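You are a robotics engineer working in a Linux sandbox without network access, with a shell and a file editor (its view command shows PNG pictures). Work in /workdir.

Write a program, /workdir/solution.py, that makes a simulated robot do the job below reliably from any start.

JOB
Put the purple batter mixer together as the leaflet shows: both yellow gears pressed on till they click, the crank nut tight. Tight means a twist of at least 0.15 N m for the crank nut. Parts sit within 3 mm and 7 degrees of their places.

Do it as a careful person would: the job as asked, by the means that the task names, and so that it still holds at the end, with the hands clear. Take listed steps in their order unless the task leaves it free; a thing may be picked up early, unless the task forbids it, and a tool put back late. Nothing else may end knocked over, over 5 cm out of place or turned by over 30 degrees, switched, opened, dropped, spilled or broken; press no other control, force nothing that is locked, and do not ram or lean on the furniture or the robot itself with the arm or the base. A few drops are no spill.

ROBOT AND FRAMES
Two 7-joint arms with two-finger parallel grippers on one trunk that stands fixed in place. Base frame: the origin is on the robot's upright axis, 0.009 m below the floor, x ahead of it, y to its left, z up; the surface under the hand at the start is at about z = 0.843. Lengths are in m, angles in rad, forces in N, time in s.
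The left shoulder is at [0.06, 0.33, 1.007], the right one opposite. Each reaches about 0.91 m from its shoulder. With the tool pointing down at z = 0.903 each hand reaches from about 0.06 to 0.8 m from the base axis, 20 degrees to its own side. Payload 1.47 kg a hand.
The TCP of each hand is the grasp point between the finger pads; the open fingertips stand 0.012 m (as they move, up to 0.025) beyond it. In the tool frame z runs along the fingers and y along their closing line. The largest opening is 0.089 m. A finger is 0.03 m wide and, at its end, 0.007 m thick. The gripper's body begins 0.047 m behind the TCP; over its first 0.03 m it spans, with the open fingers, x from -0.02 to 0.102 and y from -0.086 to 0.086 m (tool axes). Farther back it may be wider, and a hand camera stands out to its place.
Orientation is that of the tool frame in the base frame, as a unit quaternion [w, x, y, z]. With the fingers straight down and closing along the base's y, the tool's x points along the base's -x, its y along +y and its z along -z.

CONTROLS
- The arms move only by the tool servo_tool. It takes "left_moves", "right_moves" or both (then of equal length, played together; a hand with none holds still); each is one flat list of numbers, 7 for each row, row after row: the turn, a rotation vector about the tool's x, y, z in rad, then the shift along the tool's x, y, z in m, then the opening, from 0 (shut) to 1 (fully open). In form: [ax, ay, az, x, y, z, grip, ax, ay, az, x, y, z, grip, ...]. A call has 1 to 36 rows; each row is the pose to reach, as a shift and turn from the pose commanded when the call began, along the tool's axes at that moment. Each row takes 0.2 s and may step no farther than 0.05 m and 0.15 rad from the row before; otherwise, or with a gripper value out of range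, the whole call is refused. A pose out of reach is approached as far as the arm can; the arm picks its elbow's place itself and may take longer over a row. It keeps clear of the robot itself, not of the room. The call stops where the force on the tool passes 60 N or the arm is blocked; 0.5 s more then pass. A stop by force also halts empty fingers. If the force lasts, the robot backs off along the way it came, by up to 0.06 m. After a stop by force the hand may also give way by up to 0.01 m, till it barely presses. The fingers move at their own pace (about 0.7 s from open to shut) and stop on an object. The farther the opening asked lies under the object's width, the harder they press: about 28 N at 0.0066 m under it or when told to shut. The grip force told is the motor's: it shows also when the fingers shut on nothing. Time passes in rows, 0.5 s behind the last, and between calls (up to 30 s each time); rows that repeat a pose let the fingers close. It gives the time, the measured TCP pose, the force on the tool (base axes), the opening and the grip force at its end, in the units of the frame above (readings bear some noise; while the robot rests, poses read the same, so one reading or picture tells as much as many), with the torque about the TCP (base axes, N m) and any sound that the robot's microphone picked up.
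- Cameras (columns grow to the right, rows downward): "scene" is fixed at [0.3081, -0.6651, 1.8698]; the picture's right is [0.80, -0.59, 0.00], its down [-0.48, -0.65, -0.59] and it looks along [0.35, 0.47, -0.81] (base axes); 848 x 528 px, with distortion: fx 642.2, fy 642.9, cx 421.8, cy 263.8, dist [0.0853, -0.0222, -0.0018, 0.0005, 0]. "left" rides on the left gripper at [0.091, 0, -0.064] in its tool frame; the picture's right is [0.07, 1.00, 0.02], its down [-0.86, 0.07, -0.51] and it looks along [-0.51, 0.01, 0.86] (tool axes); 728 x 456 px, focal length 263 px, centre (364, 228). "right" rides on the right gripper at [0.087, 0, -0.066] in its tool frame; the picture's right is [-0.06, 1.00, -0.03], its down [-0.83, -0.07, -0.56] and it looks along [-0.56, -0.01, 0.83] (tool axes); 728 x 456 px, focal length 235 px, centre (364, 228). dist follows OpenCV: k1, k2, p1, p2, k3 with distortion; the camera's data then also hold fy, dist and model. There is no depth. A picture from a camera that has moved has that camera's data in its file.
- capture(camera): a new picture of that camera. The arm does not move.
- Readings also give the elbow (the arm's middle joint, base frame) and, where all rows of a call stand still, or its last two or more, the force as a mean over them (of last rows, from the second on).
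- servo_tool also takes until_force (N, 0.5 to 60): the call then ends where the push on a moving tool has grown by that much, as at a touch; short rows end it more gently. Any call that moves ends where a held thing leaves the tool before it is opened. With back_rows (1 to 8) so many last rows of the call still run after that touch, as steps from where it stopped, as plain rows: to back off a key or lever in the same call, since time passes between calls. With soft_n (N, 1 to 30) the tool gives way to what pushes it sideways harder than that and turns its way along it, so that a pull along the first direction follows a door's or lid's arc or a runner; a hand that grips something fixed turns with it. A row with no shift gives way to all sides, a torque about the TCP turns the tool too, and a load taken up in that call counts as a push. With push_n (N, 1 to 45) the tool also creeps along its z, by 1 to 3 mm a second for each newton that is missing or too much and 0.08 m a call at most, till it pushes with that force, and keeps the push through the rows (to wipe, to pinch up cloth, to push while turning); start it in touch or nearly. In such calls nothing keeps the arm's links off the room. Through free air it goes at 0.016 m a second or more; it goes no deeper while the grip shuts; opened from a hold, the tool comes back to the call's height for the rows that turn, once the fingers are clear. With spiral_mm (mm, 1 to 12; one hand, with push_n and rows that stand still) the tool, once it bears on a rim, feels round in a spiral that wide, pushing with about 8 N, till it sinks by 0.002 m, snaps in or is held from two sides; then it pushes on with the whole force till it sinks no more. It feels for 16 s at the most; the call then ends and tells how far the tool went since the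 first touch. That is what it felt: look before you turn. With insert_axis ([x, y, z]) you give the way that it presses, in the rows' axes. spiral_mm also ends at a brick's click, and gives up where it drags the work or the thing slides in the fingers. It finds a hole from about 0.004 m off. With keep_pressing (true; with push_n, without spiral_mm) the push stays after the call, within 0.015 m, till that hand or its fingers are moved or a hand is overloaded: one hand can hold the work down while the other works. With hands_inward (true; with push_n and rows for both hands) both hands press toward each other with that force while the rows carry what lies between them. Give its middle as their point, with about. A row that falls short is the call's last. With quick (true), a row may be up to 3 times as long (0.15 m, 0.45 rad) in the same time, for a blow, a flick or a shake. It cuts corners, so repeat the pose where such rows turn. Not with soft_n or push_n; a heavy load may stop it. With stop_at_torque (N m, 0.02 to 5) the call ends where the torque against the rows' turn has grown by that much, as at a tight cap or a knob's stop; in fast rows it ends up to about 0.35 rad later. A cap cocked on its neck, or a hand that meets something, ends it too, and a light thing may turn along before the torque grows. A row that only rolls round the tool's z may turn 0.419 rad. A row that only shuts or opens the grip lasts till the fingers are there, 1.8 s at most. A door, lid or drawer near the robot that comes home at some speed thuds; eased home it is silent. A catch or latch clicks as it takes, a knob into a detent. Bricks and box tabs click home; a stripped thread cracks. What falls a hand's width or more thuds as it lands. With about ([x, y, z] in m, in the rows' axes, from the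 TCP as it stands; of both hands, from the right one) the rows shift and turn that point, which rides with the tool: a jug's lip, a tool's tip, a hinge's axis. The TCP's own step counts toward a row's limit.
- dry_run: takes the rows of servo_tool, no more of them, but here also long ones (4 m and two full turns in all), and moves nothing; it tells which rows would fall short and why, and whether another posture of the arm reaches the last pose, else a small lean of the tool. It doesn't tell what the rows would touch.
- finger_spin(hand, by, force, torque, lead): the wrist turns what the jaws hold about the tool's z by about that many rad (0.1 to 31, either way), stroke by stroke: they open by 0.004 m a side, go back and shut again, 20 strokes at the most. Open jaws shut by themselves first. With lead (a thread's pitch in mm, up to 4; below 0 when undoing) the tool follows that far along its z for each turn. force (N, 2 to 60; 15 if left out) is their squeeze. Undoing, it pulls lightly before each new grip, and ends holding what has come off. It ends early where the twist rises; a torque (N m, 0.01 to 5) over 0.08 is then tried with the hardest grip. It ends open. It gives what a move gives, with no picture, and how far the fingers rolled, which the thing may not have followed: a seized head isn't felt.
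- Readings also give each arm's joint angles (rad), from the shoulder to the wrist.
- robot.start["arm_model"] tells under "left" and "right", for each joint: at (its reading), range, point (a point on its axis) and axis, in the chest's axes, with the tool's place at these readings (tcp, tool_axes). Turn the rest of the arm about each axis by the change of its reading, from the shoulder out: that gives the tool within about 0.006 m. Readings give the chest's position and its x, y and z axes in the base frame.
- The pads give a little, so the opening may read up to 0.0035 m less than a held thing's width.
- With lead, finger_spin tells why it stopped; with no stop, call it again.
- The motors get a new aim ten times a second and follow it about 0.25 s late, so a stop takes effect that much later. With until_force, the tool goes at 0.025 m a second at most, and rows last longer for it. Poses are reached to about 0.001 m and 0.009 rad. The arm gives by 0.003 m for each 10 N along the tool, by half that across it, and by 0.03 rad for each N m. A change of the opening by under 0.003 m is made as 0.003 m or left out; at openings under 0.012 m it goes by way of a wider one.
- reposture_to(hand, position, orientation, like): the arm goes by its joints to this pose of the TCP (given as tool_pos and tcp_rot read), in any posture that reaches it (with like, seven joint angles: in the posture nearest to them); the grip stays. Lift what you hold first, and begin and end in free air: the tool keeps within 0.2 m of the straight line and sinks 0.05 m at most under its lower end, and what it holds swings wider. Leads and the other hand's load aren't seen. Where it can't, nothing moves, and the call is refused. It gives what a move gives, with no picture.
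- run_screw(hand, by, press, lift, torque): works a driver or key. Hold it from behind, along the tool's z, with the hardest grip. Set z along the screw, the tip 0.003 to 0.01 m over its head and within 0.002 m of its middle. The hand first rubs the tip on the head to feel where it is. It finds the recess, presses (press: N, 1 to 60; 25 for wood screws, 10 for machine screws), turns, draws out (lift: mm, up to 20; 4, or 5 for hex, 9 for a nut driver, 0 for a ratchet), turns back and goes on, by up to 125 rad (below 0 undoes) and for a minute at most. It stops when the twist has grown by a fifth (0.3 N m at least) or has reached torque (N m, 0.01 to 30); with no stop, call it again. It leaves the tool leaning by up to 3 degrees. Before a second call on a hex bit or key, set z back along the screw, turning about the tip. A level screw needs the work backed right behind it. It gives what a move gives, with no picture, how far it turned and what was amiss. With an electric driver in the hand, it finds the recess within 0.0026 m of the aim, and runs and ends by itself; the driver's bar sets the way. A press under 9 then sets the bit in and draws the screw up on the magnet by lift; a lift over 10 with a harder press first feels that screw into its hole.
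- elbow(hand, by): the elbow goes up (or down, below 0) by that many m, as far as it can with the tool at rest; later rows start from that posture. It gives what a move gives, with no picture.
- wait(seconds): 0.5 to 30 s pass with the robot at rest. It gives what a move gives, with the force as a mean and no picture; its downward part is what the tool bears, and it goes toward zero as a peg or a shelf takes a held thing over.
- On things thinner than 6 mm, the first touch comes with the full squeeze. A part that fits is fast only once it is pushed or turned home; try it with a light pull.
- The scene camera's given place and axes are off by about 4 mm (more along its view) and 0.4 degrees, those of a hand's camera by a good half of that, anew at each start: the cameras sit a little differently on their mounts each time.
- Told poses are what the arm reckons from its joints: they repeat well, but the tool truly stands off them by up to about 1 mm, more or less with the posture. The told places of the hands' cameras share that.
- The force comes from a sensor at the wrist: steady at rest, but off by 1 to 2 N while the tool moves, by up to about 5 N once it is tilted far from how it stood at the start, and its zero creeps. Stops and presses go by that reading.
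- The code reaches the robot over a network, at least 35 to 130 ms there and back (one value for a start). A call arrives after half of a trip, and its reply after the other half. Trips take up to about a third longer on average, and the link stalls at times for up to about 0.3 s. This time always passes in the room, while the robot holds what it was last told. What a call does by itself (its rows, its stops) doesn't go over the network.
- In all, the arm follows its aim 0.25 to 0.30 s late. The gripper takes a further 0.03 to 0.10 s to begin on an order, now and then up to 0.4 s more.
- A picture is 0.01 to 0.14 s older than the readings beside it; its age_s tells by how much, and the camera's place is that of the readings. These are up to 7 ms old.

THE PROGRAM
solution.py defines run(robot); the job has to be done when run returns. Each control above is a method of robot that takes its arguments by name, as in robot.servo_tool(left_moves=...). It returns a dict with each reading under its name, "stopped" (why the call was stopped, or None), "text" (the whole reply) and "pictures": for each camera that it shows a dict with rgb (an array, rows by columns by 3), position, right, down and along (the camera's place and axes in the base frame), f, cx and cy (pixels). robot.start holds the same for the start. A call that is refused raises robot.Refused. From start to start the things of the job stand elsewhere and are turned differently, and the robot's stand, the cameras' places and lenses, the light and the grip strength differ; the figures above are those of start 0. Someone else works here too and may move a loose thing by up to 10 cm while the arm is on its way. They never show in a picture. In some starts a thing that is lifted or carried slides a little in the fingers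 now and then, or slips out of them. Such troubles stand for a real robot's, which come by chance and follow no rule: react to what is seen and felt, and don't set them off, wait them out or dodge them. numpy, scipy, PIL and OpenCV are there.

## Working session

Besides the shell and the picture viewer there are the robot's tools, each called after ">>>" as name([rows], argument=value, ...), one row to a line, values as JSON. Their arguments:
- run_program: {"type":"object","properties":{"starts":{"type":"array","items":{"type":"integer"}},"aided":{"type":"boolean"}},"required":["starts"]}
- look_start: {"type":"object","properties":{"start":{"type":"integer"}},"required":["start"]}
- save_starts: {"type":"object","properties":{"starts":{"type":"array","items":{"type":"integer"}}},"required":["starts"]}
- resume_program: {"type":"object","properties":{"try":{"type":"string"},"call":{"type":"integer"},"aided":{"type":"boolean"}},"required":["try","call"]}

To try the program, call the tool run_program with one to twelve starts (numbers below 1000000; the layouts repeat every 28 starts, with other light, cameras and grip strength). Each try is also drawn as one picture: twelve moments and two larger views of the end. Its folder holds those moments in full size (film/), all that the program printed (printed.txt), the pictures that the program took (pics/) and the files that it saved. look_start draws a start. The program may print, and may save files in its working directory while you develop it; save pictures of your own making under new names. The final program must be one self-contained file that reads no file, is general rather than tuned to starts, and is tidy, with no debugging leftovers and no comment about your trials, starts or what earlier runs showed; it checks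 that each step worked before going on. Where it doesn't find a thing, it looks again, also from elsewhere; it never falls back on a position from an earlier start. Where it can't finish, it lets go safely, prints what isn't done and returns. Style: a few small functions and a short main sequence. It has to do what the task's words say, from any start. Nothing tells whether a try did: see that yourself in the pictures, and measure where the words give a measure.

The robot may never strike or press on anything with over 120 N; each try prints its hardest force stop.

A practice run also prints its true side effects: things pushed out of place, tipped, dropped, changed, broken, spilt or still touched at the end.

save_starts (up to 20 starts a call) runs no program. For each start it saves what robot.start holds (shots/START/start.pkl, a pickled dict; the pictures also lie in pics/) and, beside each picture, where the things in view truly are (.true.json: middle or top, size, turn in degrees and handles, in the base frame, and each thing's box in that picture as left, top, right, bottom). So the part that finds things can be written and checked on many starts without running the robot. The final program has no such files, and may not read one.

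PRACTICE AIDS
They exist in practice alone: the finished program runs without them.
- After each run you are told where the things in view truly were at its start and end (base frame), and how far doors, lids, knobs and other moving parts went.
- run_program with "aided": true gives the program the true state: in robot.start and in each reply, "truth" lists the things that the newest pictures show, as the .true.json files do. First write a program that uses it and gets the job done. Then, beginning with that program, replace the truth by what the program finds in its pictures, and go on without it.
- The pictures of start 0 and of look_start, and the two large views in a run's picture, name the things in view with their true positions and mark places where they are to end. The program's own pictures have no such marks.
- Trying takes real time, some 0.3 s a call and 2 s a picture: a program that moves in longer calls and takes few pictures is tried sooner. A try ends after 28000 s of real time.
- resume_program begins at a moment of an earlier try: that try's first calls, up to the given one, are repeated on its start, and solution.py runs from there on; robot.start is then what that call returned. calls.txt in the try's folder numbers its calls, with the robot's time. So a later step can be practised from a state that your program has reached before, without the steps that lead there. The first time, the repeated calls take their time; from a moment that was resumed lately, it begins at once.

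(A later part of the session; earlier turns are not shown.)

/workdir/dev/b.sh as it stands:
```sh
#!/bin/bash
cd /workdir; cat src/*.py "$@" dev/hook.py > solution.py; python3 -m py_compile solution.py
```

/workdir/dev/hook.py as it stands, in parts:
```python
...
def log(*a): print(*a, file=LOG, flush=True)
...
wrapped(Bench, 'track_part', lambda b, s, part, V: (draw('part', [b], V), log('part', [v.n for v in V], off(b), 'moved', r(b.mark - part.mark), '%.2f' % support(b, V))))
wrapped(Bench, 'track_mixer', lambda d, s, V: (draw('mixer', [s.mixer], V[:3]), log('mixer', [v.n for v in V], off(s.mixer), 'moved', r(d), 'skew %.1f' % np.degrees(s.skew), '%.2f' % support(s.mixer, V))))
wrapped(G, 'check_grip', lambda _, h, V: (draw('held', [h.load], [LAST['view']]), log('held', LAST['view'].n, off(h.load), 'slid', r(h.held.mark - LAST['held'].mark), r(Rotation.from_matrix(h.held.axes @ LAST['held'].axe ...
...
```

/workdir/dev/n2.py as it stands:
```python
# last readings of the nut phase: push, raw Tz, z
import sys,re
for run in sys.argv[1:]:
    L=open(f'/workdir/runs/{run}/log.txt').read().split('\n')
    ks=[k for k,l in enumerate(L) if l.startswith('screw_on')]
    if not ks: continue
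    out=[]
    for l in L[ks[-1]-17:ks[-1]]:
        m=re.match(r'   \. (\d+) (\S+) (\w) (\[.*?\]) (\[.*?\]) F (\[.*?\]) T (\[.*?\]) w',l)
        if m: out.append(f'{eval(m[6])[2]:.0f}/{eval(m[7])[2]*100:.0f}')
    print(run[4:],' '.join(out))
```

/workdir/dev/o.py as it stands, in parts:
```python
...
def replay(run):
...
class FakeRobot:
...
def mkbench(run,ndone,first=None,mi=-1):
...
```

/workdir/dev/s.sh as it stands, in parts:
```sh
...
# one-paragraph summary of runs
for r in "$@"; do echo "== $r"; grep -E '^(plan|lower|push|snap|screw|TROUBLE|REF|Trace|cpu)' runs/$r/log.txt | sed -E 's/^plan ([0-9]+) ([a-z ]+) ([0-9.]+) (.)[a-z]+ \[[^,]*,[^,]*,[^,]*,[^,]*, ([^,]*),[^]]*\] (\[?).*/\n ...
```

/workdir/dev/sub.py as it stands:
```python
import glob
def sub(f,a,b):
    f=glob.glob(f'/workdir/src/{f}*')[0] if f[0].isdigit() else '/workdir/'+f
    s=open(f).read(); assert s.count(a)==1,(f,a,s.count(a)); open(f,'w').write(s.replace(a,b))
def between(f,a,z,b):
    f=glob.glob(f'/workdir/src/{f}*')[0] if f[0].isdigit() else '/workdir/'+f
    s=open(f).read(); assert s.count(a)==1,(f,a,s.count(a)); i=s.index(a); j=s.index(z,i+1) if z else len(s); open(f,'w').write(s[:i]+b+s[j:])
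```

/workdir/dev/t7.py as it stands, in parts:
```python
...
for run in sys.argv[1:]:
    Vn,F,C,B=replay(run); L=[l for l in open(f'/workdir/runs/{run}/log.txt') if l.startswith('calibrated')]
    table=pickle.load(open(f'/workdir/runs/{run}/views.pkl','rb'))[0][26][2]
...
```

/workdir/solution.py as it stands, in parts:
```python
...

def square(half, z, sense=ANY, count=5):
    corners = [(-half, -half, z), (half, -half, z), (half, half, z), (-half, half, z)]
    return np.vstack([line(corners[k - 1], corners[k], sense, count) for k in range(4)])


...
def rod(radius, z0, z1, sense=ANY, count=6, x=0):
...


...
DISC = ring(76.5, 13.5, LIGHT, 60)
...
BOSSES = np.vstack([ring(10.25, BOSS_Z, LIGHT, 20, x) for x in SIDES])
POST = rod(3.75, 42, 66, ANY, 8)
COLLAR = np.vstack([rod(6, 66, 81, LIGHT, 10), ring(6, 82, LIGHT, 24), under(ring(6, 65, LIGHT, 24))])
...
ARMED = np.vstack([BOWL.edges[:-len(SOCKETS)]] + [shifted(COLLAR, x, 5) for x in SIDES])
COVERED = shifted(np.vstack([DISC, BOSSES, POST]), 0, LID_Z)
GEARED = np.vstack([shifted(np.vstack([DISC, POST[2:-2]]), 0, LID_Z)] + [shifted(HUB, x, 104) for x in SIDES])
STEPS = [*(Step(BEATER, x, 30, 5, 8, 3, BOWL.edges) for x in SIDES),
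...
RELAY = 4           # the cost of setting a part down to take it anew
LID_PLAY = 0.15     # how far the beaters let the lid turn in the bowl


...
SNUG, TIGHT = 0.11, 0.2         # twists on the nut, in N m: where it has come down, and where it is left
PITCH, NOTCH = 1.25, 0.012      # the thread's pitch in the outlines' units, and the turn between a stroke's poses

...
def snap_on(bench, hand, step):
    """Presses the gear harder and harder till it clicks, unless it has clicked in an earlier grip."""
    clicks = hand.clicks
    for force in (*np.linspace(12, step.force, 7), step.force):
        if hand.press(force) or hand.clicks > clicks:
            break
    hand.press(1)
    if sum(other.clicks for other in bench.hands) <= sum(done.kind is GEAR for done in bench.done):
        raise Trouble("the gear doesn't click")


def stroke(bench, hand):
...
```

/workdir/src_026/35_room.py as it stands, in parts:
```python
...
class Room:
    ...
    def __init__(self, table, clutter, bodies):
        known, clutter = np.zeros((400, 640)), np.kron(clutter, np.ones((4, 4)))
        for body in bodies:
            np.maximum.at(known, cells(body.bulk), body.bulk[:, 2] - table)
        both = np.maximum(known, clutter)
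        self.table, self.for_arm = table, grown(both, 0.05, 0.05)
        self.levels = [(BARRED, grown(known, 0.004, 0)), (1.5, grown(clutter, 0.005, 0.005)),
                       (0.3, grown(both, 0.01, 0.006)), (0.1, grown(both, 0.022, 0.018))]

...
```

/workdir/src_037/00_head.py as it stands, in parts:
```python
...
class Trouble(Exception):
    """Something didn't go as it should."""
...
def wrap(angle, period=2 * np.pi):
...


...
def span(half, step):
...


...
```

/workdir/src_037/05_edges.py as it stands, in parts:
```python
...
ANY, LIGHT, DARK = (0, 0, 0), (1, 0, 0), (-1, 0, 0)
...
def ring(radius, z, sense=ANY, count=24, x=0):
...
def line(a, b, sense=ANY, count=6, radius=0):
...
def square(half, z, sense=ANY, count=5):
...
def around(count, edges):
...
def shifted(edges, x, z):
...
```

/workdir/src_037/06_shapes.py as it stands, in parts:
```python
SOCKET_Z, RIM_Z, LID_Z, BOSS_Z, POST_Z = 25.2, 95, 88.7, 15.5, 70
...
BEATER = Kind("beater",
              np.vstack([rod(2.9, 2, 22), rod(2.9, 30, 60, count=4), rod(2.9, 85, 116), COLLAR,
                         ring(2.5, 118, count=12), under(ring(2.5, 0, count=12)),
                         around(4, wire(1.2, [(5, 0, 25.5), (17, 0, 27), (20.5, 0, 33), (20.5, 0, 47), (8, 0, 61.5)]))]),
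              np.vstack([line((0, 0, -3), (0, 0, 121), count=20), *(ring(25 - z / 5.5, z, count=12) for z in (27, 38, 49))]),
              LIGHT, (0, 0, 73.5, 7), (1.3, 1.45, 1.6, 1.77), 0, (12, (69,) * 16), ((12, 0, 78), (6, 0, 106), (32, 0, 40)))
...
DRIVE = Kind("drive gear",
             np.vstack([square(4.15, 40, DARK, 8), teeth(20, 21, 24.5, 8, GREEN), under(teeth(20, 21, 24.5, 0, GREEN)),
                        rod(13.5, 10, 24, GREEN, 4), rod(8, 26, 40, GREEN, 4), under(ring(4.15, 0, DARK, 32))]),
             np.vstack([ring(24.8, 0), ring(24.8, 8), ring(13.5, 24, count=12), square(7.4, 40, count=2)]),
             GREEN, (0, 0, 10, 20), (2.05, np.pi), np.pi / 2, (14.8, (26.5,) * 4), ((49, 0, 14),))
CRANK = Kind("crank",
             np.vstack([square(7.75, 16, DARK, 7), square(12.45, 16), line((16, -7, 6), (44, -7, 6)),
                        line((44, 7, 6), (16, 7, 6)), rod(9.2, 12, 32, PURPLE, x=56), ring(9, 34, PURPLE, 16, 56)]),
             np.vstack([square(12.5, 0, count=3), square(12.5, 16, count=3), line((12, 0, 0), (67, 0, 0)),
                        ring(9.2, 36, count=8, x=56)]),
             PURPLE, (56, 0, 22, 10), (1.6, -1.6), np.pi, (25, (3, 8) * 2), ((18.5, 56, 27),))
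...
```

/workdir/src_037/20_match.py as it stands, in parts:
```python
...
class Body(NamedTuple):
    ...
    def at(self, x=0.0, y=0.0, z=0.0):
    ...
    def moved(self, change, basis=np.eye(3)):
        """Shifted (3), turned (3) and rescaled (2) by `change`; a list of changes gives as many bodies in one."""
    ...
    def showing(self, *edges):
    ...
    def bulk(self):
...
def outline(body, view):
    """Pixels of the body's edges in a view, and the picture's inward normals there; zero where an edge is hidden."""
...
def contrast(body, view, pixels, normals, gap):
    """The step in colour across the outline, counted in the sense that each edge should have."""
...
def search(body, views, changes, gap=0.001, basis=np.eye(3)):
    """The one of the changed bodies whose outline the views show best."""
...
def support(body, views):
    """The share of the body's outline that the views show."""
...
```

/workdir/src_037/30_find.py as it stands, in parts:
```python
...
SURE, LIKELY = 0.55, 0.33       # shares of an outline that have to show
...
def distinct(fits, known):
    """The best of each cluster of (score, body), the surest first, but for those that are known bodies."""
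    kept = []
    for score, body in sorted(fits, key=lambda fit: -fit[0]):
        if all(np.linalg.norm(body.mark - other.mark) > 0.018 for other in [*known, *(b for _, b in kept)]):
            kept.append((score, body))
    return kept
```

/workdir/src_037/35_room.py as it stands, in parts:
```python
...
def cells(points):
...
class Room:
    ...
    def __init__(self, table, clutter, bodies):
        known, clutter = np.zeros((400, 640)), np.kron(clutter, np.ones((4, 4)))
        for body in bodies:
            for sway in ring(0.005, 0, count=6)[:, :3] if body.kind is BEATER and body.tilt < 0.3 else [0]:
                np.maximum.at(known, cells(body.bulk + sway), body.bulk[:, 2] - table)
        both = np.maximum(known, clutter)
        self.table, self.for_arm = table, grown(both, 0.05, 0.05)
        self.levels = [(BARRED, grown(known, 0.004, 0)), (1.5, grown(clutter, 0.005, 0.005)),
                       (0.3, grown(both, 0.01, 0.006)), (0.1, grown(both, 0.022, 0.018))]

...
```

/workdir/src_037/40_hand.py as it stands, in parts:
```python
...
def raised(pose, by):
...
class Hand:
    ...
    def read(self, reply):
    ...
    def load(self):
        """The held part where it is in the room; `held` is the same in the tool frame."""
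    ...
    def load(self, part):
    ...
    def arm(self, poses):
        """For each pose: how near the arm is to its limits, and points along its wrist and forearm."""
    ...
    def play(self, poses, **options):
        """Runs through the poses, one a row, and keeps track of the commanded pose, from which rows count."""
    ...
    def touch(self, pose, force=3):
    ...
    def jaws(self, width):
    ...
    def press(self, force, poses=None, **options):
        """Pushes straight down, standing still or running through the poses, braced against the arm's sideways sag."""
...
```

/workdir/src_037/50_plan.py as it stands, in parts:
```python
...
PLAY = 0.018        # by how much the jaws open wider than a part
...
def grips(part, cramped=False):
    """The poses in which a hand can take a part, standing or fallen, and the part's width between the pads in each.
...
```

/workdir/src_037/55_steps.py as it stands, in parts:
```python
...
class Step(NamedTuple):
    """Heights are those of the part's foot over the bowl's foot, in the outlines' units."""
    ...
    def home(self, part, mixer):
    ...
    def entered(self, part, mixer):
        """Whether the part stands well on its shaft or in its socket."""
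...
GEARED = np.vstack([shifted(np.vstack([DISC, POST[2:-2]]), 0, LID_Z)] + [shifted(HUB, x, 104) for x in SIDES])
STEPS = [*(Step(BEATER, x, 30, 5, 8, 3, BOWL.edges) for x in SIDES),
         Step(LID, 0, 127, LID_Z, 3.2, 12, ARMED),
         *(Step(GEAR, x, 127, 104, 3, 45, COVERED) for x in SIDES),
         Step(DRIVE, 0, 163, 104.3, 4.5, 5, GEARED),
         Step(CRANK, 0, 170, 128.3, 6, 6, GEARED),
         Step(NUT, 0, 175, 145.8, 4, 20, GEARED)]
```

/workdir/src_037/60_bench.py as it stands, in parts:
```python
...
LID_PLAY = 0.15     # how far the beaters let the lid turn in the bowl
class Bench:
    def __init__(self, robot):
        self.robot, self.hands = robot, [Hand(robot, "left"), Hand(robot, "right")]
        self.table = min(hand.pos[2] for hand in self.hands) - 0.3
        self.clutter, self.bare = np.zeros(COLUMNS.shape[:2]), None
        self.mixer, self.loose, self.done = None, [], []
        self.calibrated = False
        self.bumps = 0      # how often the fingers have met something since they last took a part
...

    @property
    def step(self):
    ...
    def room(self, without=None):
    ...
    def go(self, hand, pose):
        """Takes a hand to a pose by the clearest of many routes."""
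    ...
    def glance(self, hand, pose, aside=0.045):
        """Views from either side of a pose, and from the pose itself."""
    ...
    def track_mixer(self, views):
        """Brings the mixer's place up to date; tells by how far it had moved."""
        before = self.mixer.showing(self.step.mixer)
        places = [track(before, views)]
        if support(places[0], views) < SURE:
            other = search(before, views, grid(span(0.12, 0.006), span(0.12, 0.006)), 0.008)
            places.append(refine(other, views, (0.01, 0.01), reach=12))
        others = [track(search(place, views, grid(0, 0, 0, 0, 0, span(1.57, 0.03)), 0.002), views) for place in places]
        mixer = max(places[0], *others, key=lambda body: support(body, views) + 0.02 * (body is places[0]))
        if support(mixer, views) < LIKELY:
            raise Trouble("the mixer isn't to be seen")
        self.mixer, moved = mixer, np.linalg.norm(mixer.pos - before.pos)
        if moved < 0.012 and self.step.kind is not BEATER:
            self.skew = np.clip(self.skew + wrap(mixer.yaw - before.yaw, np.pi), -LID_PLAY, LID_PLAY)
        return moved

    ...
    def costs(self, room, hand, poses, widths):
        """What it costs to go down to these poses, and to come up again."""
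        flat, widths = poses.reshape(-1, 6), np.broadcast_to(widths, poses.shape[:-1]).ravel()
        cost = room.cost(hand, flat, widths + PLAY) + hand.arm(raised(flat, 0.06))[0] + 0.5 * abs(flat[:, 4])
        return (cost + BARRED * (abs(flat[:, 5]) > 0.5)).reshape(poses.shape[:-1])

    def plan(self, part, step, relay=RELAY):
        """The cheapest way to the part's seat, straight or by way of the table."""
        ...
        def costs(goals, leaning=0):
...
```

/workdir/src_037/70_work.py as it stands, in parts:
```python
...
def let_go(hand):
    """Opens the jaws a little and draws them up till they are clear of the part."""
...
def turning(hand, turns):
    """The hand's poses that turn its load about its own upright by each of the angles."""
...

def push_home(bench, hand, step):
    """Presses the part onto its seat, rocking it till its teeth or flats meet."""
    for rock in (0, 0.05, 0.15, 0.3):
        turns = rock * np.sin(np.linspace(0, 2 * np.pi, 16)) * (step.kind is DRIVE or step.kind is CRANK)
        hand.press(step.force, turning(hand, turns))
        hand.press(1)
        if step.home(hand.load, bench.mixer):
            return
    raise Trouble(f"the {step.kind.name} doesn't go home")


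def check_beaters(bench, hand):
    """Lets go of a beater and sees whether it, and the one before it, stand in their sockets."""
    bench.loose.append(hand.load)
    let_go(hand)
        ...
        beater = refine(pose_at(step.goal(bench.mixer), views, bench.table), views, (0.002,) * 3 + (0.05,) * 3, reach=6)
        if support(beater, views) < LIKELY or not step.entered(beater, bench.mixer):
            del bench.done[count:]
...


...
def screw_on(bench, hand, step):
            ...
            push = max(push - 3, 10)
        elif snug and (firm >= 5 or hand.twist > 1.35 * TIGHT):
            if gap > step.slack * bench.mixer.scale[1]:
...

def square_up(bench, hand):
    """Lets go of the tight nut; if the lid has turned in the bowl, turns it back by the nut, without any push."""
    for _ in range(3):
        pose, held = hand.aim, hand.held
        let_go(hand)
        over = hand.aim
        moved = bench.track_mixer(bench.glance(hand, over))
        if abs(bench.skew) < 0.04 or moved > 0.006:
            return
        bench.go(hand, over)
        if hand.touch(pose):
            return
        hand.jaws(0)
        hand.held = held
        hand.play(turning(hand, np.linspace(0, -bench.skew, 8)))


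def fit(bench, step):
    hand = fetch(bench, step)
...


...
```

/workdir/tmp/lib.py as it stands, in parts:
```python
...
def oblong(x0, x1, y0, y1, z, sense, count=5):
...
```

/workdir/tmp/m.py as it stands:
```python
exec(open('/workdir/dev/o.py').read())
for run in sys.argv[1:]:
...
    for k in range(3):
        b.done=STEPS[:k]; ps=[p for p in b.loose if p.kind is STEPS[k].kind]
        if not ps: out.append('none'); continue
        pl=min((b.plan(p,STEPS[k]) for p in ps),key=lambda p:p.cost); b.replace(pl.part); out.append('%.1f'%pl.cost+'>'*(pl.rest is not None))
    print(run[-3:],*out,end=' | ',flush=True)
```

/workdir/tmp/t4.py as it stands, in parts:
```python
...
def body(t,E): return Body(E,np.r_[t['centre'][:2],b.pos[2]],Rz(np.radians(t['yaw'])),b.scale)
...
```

```bash
cd /workdir && cat > tmp/m5.py <<'E'
exec(open('/workdir/dev/o.py').read())
import resource
for run in sys.argv[1:]:
    Vn,F,C,B=replay(run); b=mkbench(run,1); p=[f[1] for f in F if f[0]=='part' and f[1].kind is BEATER][-1]; b.loose=[p]; t0=time.time()
    print(run,'plan %.1f'%b.plan(p,STEPS[1]).cost,'take %.1f'%min(b.costs(b.room(p),h,*grips(p)).min() for h in b.hands),'%.1fs'%(time.time()-t0),resource.getrusage(0).ru_maxrss//1024,'MB')
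E
python3 tmp/m5.py 038_start118
PYTHONPATH=dev python3 - <<'E'
from sub import *
sub('35','''            for sway in ring(0.005, 0, count=6)[:, :3] if body.kind is BEATER and body.tilt < 0.3 else [0]:
                np.maximum.at(known, cells(body.bulk + sway), body.bulk[:, 2] - table)
''','''            np.maximum.at(known, cells(body.bulk), body.bulk[:, 2] - table)
            for sway in ring(0.005, 0, count=6)[:, :3] if body.kind is BEATER and body.tilt < 0.3 else ():
                np.maximum.at(clutter, cells(body.bulk + sway), body.bulk[:, 2] - table)
''')
sub('60','''        cost = room.cost(hand, flat, widths + PLAY) + hand.arm(raised(flat, 0.06))[0] + 0.5 * abs(flat[:, 4])
''','''        chunks = np.array_split(np.arange(len(flat)), len(flat) // 200 + 1)
        cost = np.concatenate([room.cost(hand, flat[chunk], widths[chunk] + PLAY) for chunk in chunks])
        cost += hand.arm(raised(flat, 0.06))[0] + 0.5 * abs(flat[:, 4])
''')
sub('30','''        if all(np.linalg.norm(body.mark - other.mark) > 0.018 for other in [*known, *(b for _, b in kept)]):
''','''        others = [other for other in known if other.kind.colour == body.kind.colour] + [other for _, other in kept]
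        if all(np.linalg.norm(body.mark - other.mark) > 0.018 for other in others):
''')
sub('60','''        self.bumps = 0      # how often the fingers have met something since they last took a part
        self.skew = 0.0     # how far the beaters' tops, and the lid with them, have turned in the bowl
''','''        self.bumps = 0              # how often the fingers have met something since they last took a part
        self.skew = np.zeros(2)     # how far the lid sits turned in the bowl, if the bowl has turned along and if it hasn't
''')
sub('60','''            self.skew = np.clip(self.skew + wrap(mixer.yaw - before.yaw, np.pi), -LID_PLAY, LID_PLAY)
''','''            turn = wrap(mixer.yaw - before.yaw, np.pi)
            self.skew = np.clip(self.skew + (0 if self.covered else turn, turn), -LID_PLAY, LID_PLAY)
''')
between('70','def square_up(','def fit(','''def square_up(bench, hand):
    """Lets go of the tight nut; if the lid has turned in the bowl, turns it back by the nut, without any push."""
    pose, held = hand.aim, hand.held
    let_go(hand)
    over = hand.aim
    if bench.track_mixer(bench.glance(hand, over)) < 0.006 and abs(bench.skew).max() > 0.06:
        bench.go(hand, over)
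        if not hand.touch(pose):
            hand.jaws(0)
            hand.held = held
            hand.play(turning(hand, np.linspace(0, -bench.skew.mean(), 8)))


''')
sub('70','firm >= 5','firm >= 3')
between('70','def push_home(','def check_beaters(','''def push_home(bench, hand, step):
    """Presses the part onto its seat; one with teeth or flats is rocked, then also set on anew, till they meet."""
    keyed, phase = step.kind is DRIVE or step.kind is CRANK, np.linspace(0, 1, 16)
    for rock, skip in keyed * np.array([(0, 0), (0.05, 0), (0.15, 0), (0.3, 0.1), (0.1, -0.1), (0.1, 0.16)]):
        if skip:
            hand.play(raised(turning(hand, (0, 0, skip / 2, skip)), 0.003))
        hand.press(step.force, turning(hand, rock * np.sin(2 * np.pi * phase) - skip * phase))
        hand.press(1)
        if step.home(hand.load, bench.mixer):
            return
    raise Trouble(f"the {step.kind.name} doesn't go home")


''')
sub('70','if support(beater, views) < LIKELY or not step.entered(beater, bench.mixer):','if support(beater, views) < LIKELY or beater.tilt > 0.15 or not step.entered(beater, bench.mixer):')
sub('55','Step(BEATER, x, 30, 5, 8, 3,','Step(BEATER, x, 30, 5, 12, 3,')
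sub('dev/hook.py',"'skew %.1f' % np.degrees(s.skew)","'skew %.1f/%.1f' % tuple(np.degrees(s.skew))")
E
python3 tmp/m5.py 038_start118
cat > dev/x_seat.py <<'E'


_lower = lower
def lower(bench, hand, step, pose, seen=[]):
    """dev only: gives up once with each part on its seat"""
    _lower(bench, hand, step, pose)
    if len(bench.done) in (1, 4, 5, 6, 7) and len(bench.done) not in seen:
        seen.append(len(bench.done))
        raise Trouble("test " + step.kind.name)
E
sed -i 's/b=mkbench(run,0,5,0); out=\[\]; b.order_sockets()/b=mkbench(run,0,5,0); out=[]; b.order_sockets()/' tmp/m.py; (python3 tmp/m.py 038_start{114,116,117,118} > tmp/a.txt 2>&1 & python3 tmp/m.py 038_start{119,120,124,125} > tmp/b.txt 2>&1; wait); cat tmp/a.txt tmp/b.txt; awk 'length > 125' src/*.py | wc -l
```

```text
038_start118 plan 106.0 take 0.1 0.6s 447 MB
038_start118 plan 9.0 take 0.1 0.7s 447 MB
114 7.4> 8.3> 2.0 | 116 8.8> 14.5> 1.8 | 117 7.8> 9.2> 0.4 | 118 8.4> 13.5> 0.4 | 119 6.1> 7.2> 0.4 | 120 8.7> 11.1> 0.4 | 124 9.2> 21.1> 9.2 | 125 8.4> 14.3> 0.5 | 0
```

```bash
cd /workdir && bash dev/b.sh dev/x_seat.py && echo built
```

```text
built
```

>>> run_program(starts=[118,120,124], aided=true)

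```text
start 118: the program ran to its end; ended at 2696 s after 1320 calls; force stops 0; side effects: none; picture: runs/039_start118/film.png
truly, at the start (base frame, m): mixer bowl middle [0.633, -0.132, 0.793], turned 73.0 degrees; wire beater middle [0.535, 0.088, 0.757], turned -110.0 degrees; wire beater middle [0.639, -0.013, 0.757], turned 60.0 degrees; mixer lid middle [0.432, -0.284, 0.78], turned -100.0 degrees; drive gear middle [0.743, 0.161, 0.765], turned 29.0 degrees; mixer crank middle [0.674, -0.289, 0.763], turned 121.0 degrees; small gear middle [0.573, -0.281, 0.754], turned -38.0 degrees; small gear middle [0.667, 0.179, 0.754], turned 9.0 degrees; crank nut middle [0.774, -0.114, 0.752], turned -79.0 degrees; stoneware beaker middle [0.573, -0.422, 0.79], turned 169.0 degrees; beater holder middle [0.612, 0.092, 0.76], turned -79.0 degrees
truly, at the end (base frame, m): mixer bowl middle [0.634, -0.132, 0.793], turned 73.0 degrees; mixer lid middle [0.634, -0.133, 0.872], turned 71.0 degrees; drive gear middle [0.633, -0.133, 0.873], turned -24.0 degrees; mixer crank middle [0.644, -0.109, 0.895], turned 66.0 degrees; small gear middle [0.624, -0.163, 0.863], turned 85.0 degrees; crank nut middle [0.634, -0.133, 0.903], turned 9.0 degrees; stoneware beaker middle [0.573, -0.422, 0.79], turned 169.0 degrees; sealed dip tub middle [0.485, 0.742, 0.726], turned -85.0 degrees
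Looking again, since test beater.
Looking again, since test small gear.
Looking again, since test drive gear.
Looking again, since test crank.
Looking again, since the part slipped out of the fingers.
Looking again, since test crank nut.
The nut holds a twist of 0.26 N m.
The mixer is put together.

start 120: the program ran to its end; ended at 2069 s after 1054 calls; force stops 0; side effects: none; picture: runs/039_start120/film.png
truly, at the start (base frame, m): mixer bowl middle [0.576, 0.069, 0.763], turned 135.0 degrees; wire beater middle [0.617, 0.387, 0.733], turned -114.0 degrees; wire beater middle [0.749, 0.307, 0.733], turned -60.0 degrees; mixer lid middle [0.488, -0.165, 0.752], turned -39.0 degrees; drive gear middle [0.714, 0.109, 0.738], turned -103.0 degrees; mixer crank middle [0.43, 0.261, 0.736], turned -24.0 degrees; small gear middle [0.693, -0.281, 0.729], turned 22.0 degrees; small gear middle [0.436, 0.103, 0.729], turned -173.0 degrees; crank nut middle [0.485, 0.208, 0.727], turned 131.0 degrees; beater holder middle [0.648, 0.269, 0.734], turned -42.0 degrees
truly, at the end (base frame, m): mixer bowl middle [0.58, 0.068, 0.763], turned 132.0 degrees; wire beater middle [0.602, 0.045, 0.778], turned 119.0 degrees; mixer lid middle [0.581, 0.068, 0.832], turned -43.0 degrees; drive gear middle [0.58, 0.067, 0.833], turned -135.0 degrees; mixer crank middle [0.562, 0.086, 0.852], turned 135.0 degrees; small gear middle [0.558, 0.09, 0.824], turned -111.0 degrees; small gear middle [0.604, 0.045, 0.824], turned 171.0 degrees; crank nut middle [0.581, 0.068, 0.859], turned 139.0 degrees
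Looking again, since test beater.
Looking again, since test small gear.
Looking again, since test drive gear.
Looking again, since test crank.
Looking again, since test crank nut.
The nut holds a twist of 0.21 N m.
The mixer is put together.

start 124: the program ran to its end; ended at 3345 s after 1702 calls; force stops 0; side effects: none; picture: runs/039_start124/film.png
truly, at the start (base frame, m): mixer bowl middle [0.725, -0.069, 0.787], turned -73.0 degrees; wire beater middle [0.765, 0.07, 0.756], turned 17.0 degrees; wire beater middle [0.587, -0.013, 0.756], turned 138.0 degrees; mixer lid middle [0.585, -0.323, 0.775], turned 47.0 degrees; drive gear middle [0.768, 0.228, 0.761], turned 115.0 degrees; mixer crank middle [0.555, -0.116, 0.759], turned -145.0 degrees; small gear middle [0.457, -0.159, 0.751], turned 66.0 degrees; small gear middle [0.929, -0.331, 0.751], turned 50.0 degrees; crank nut middle [0.606, 0.277, 0.749], turned 5.0 degrees; slotted wooden block middle [0.489, 0.411, 0.817], turned -112.0 degrees; beater holder middle [0.593, 0.117, 0.756], turned -126.0 degrees
truly, at the end (base frame, m): mixer bowl middle [0.727, -0.063, 0.787], turned -71.0 degrees; mixer lid middle [0.725, -0.064, 0.86], turned 110.0 degrees; drive gear middle [0.726, -0.064, 0.861], turned 110.0 degrees; mixer crank middle [0.736, -0.091, 0.881], turned -70.0 degrees; small gear middle [0.738, -0.098, 0.851], turned 33.0 degrees; small gear middle [0.714, -0.029, 0.851], turned -176.0 degrees; crank nut middle [0.725, -0.064, 0.888], turned -38.0 degrees; slotted wooden block middle [0.489, 0.411, 0.817], turned -112.0 degrees
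Looking again, since test beater.
Looking again, since the part slipped out of the fingers.
Looking again, since test small gear.
Looking again, since the fingers didn't get the small gear.
Looking again, since test drive gear.
Looking again, since the part slipped out of the fingers.
Looking again, since test crank.
Looking again, since the right hand didn't get to its pose.
Looking again, since test crank nut.
The nut holds a twist of 0.26 N m.
The mixer is put together.
```

```bash
cd /workdir; python3 - <<'E'
import pickle
for s in (118,120):
    S,F,C,B=pickle.load(open(f'/workdir/runs/039_start{s}/views.pkl','rb')); del S
    import numpy as np
    sk=iter([l.split('skew ')[1].split()[0] for l in open(f'/workdir/runs/039_start{s}/log.txt') if l.startswith('mixer')])
    out=[]
    for tag,b,ns,T in F:
        if tag!='mixer': continue
        y={t['name']:t['yaw'] for t in T}; w=lambda a:(a+90)%180-90; b0={118:73,120:135}[s]
        est=np.degrees(np.arctan2(b[0][2][1,0],b[0][2][0,0]))
        out.append('#%d b%.0f l%.0f(%.1f) c%.0f %s'%(ns[0],w(y.get('mixer bowl',np.nan)-b0),w(y.get('mixer lid',np.nan)-b0),w(est-b0),w(y.get('mixer crank',np.nan)-b0),next(sk)))
    print(s,' | '.join(out[-13:]))
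E
python3 dev/n2.py 039_start{118,120}; grep -B2 "didn't get to" runs/039_start124/log.txt | cut -c1-250 | head -2
```

```text
118 #73 b0 l-2(0.5) c48 0.1/0.1 | #79 b0 l0(0.1) c48 0.1/-0.3 | #88 b0 l1(0.6) c48 0.1/0.2 | #91 b0 l1(-5.6) c48 0.1/-6.0 | #116 b0 l0(-0.0) c48 0.1/-0.4 | #119 b0 l0(-1.2) c48 0.1/-1.6 | #141 b0 l0(-1.0) c-1 0.1/-1.4 | #144 b0 l0(0.3) c21 0.1/-0.1 | #172 b0 l0(-0.3) c-8 0.1/-0.7 | #194 b0 l0(-0.4) c-1 0.1/-0.7 | #203 b0 l1(1.2) c-3 0.1/0.8 | #206 b0 l1(1.5) c-3 0.1/1.1 | #225 b0 l-2(0.3) c-7 0.1/-0.1
120 #47 b1 l6(0.5) c21 0.0/0.0 | #66 b1 l6(0.5) c21 0.0/0.0 | #73 b1 l1(1.0) c21 0.5/0.5 | #79 b1 l1(0.8) cnan 0.5/0.3 | #85 b1 l2(3.0) cnan 0.5/2.5 | #88 b1 l2(11.1) c21 0.5/8.6 | #110 b1 l3(3.8) c21 0.5/1.3 | #113 b1 l3(3.7) c21 0.5/1.2 | #135 b1 l3(3.3) c4 0.5/0.8 | #138 b1 l3(2.6) c3 0.5/0.0 | #160 b1 l3(3.1) c3 0.5/0.6 | #163 b1 l3(3.1) c3 0.5/0.6 | #182 b-3 l2(-0.7) c0 0.5/-3.2
start118 1/0 1/1 1/2 9/1 17/-2 16/1 1/-4 9/-1 16/-1 15/16 16/20 16/21 15/23 16/26 16/27 16/-3 1/2
start120 12/-3 20/-4 20/10 20/12 20/8 20/14 20/14 20/15 19/16 18/17 18/16 18/19 18/20 18/20 19/20 18/-5 2/-2
   . 1309 2541.6 r [707.7, -70.1, 944.2] [-1.181, 0.124, -0.001] F [-0.3, 0.2, -0.6] T [-0.09, -0.06, -0.01] w 26.7 q [0.4, 1.1, -0.1, 0.4, -0.0, 1.6, 1.6] e 1.097 ['right hand out of reach, approached as far as the arm can: row 3 (row 3: the arm is 
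   . 1310 2542.8 r [664.2, -83.8, 944.3] [-1.164, 0.12, 0.003] F [-0.7, 0.3, -0.4] T [-0.11, -0.12, -0.01] w 26.7 q [0.5, 0.7, -0.1, 1.1, -0.1, 1.3, 1.6] e 1.2012 
```

```bash
cd /workdir && cat > tmp/rb.py <<'E'
exec(open('/workdir/dev/o.py').read())
import re
def ribs(h,y0,y1,z,zb=13.5):
    c=[(-h,y0,z),(h,y0,z),(h,y1,z),(-h,y1,z)]
    return around(2,np.vstack([line(c[k-1],c[k],ANY,(4,8)[k%2]) for k in range(4)]))
D=[]
for s in (118,120,124):
    run=f'039_start{s}'; Vn,F,C,B=replay(run); ms=iter([f for f in F if f[0]=='mixer']); nd=0; prev=None
    for l in open(f'/workdir/runs/{run}/log.txt'):
        if re.match('push_home|snap_on|screw_on',l): nd+=1
        if l.startswith('mixer'):
            ns=eval(re.search(r'\[.*?\]',l)[0]); f=next(ms); y={t['name']:t['yaw'] for t in f[3]}
            if nd>2 and 'mixer lid' in y and (len(ns)<5 or nd==4):
                V=[Vn(n) for n in ns[-6:]]
                for v in V: v.data={k:x for k,x in v.data.items() if k!='rgb'}
                D.append((min(nd,7),prev,f[1],V,np.radians(y['mixer lid'])))
            prev=f[1]
    del Vn,F
def score(p):
    t=0
    for nd,_,m,V,y in D:
        b=m.moved((0,0,0,0,0,wrap(y-m.yaw,np.pi))).showing(shifted(ribs(*p),0,LID_Z))
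        for v in V: t+=np.tanh(contrast(b,v,*outline(b,v),1.3)/12).sum()
    return t
p=np.array([20,50,60,40.])
for it in range(3):
    for k in (3,0,1,2):
        p=max((p+d*np.eye(4)[k] for d in span(4/(it+1),.5)),key=score)
print(p,score(p))
for name,extra in (('old',np.zeros((0,11))),('ribs',shifted(ribs(*p),0,LID_Z))):
    out=[];sup=[]
    for nd,prev,m,V,y in D:
        b=Bench(FakeRobot(0)); st=STEPS[nd]; STEPS[nd]=st._replace(mixer=np.vstack([st.mixer,extra])); b.done=STEPS[:nd]; b.mixer=prev; b.track_mixer(V); STEPS[nd]=st
        out.append(np.degrees(wrap(b.mixer.yaw-y,np.pi))); sup.append(support(b.mixer,V))
    print(name,' '.join(f'{o:.0f}' for o in out),'rms %.2f'%np.sqrt(np.mean(np.square(out))),'sup %.2f min %.2f'%(np.mean(sup),min(sup)))
E
python3 tmp/rb.py
```

```text
[19.5 48.5 58.5 33. ] 1642.3786035439277
old 0 -0 -7 -0 -1 -0 0 2 -0 1 3 1 0 0 -3 -0 -1 1 -3 2 0 -0 0 0 -0 0 -1 rms 1.77 sup 0.67 min 0.41
ribs 0 -0 -0 -0 -1 -0 0 2 -0 0 0 1 0 0 -1 -0 -0 0 -0 1 0 -0 0 0 -0 0 -1 rms 0.59 sup 0.63 min 0.42
```

```bash
cd /workdir && PYTHONPATH=dev python3 - <<'E'
from sub import *
sub('05','''def square(half, z, sense=ANY, count=5):
    corners = [(-half, -half, z), (half, -half, z), (half, half, z), (-half, half, z)]
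    return np.vstack([line(corners[k - 1], corners[k], sense, count) for k in range(4)])
''','''def oblong(half, y0, y1, z, sense=ANY, counts=(4, 8)):
    corners = [(-half, y0, z), (half, y0, z), (half, y1, z), (-half, y1, z)]
    return np.vstack([line(corners[k - 1], corners[k], sense, counts[k % 2]) for k in range(4)])


def square(half, z, sense=ANY, count=5):
    return oblong(half, -half, half, z, sense, (count, count))
''')
sub('06','POST = rod(','RIBS = around(2, oblong(19.5, 48.5, 58.5, 33))\nPOST = rod(')
sub('55','[DISC, BOSSES, POST]','[DISC, RIBS, BOSSES, POST]')
sub('55','[DISC, POST[2:-2]]','[DISC, RIBS, POST[2:-2]]')
sub('60','self.skew = np.clip(self.skew + (0 if self.covered else turn, turn), -LID_PLAY, LID_PLAY)','self.skew += (0 if self.covered else turn, turn)')
sub('60','LID_PLAY = 0.15     # how far the beaters let the lid turn in the bowl\n','')
sub('70','PITCH, NOTCH =','LID_PLAY = 0.15                 # how far the beaters let the lid turn in the bowl\nPITCH, NOTCH =')
sub('70','-bench.skew.mean(), 8)','-bench.skew.clip(-LID_PLAY, LID_PLAY).mean(), 8)')
sub('70','''        raise Trouble("the gear doesn't click")
''','''        raise Trouble("the gear doesn't click")
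    print("The gear has clicked.")
''')
E
cat src/*.py > solution.py; python3 -c "import solution; print(len(solution.GEARED))"; rm -rf src_040; cp -r src src_040; grep -n "truth\|open(\|pickle" solution.py | head
```

```text
192
```

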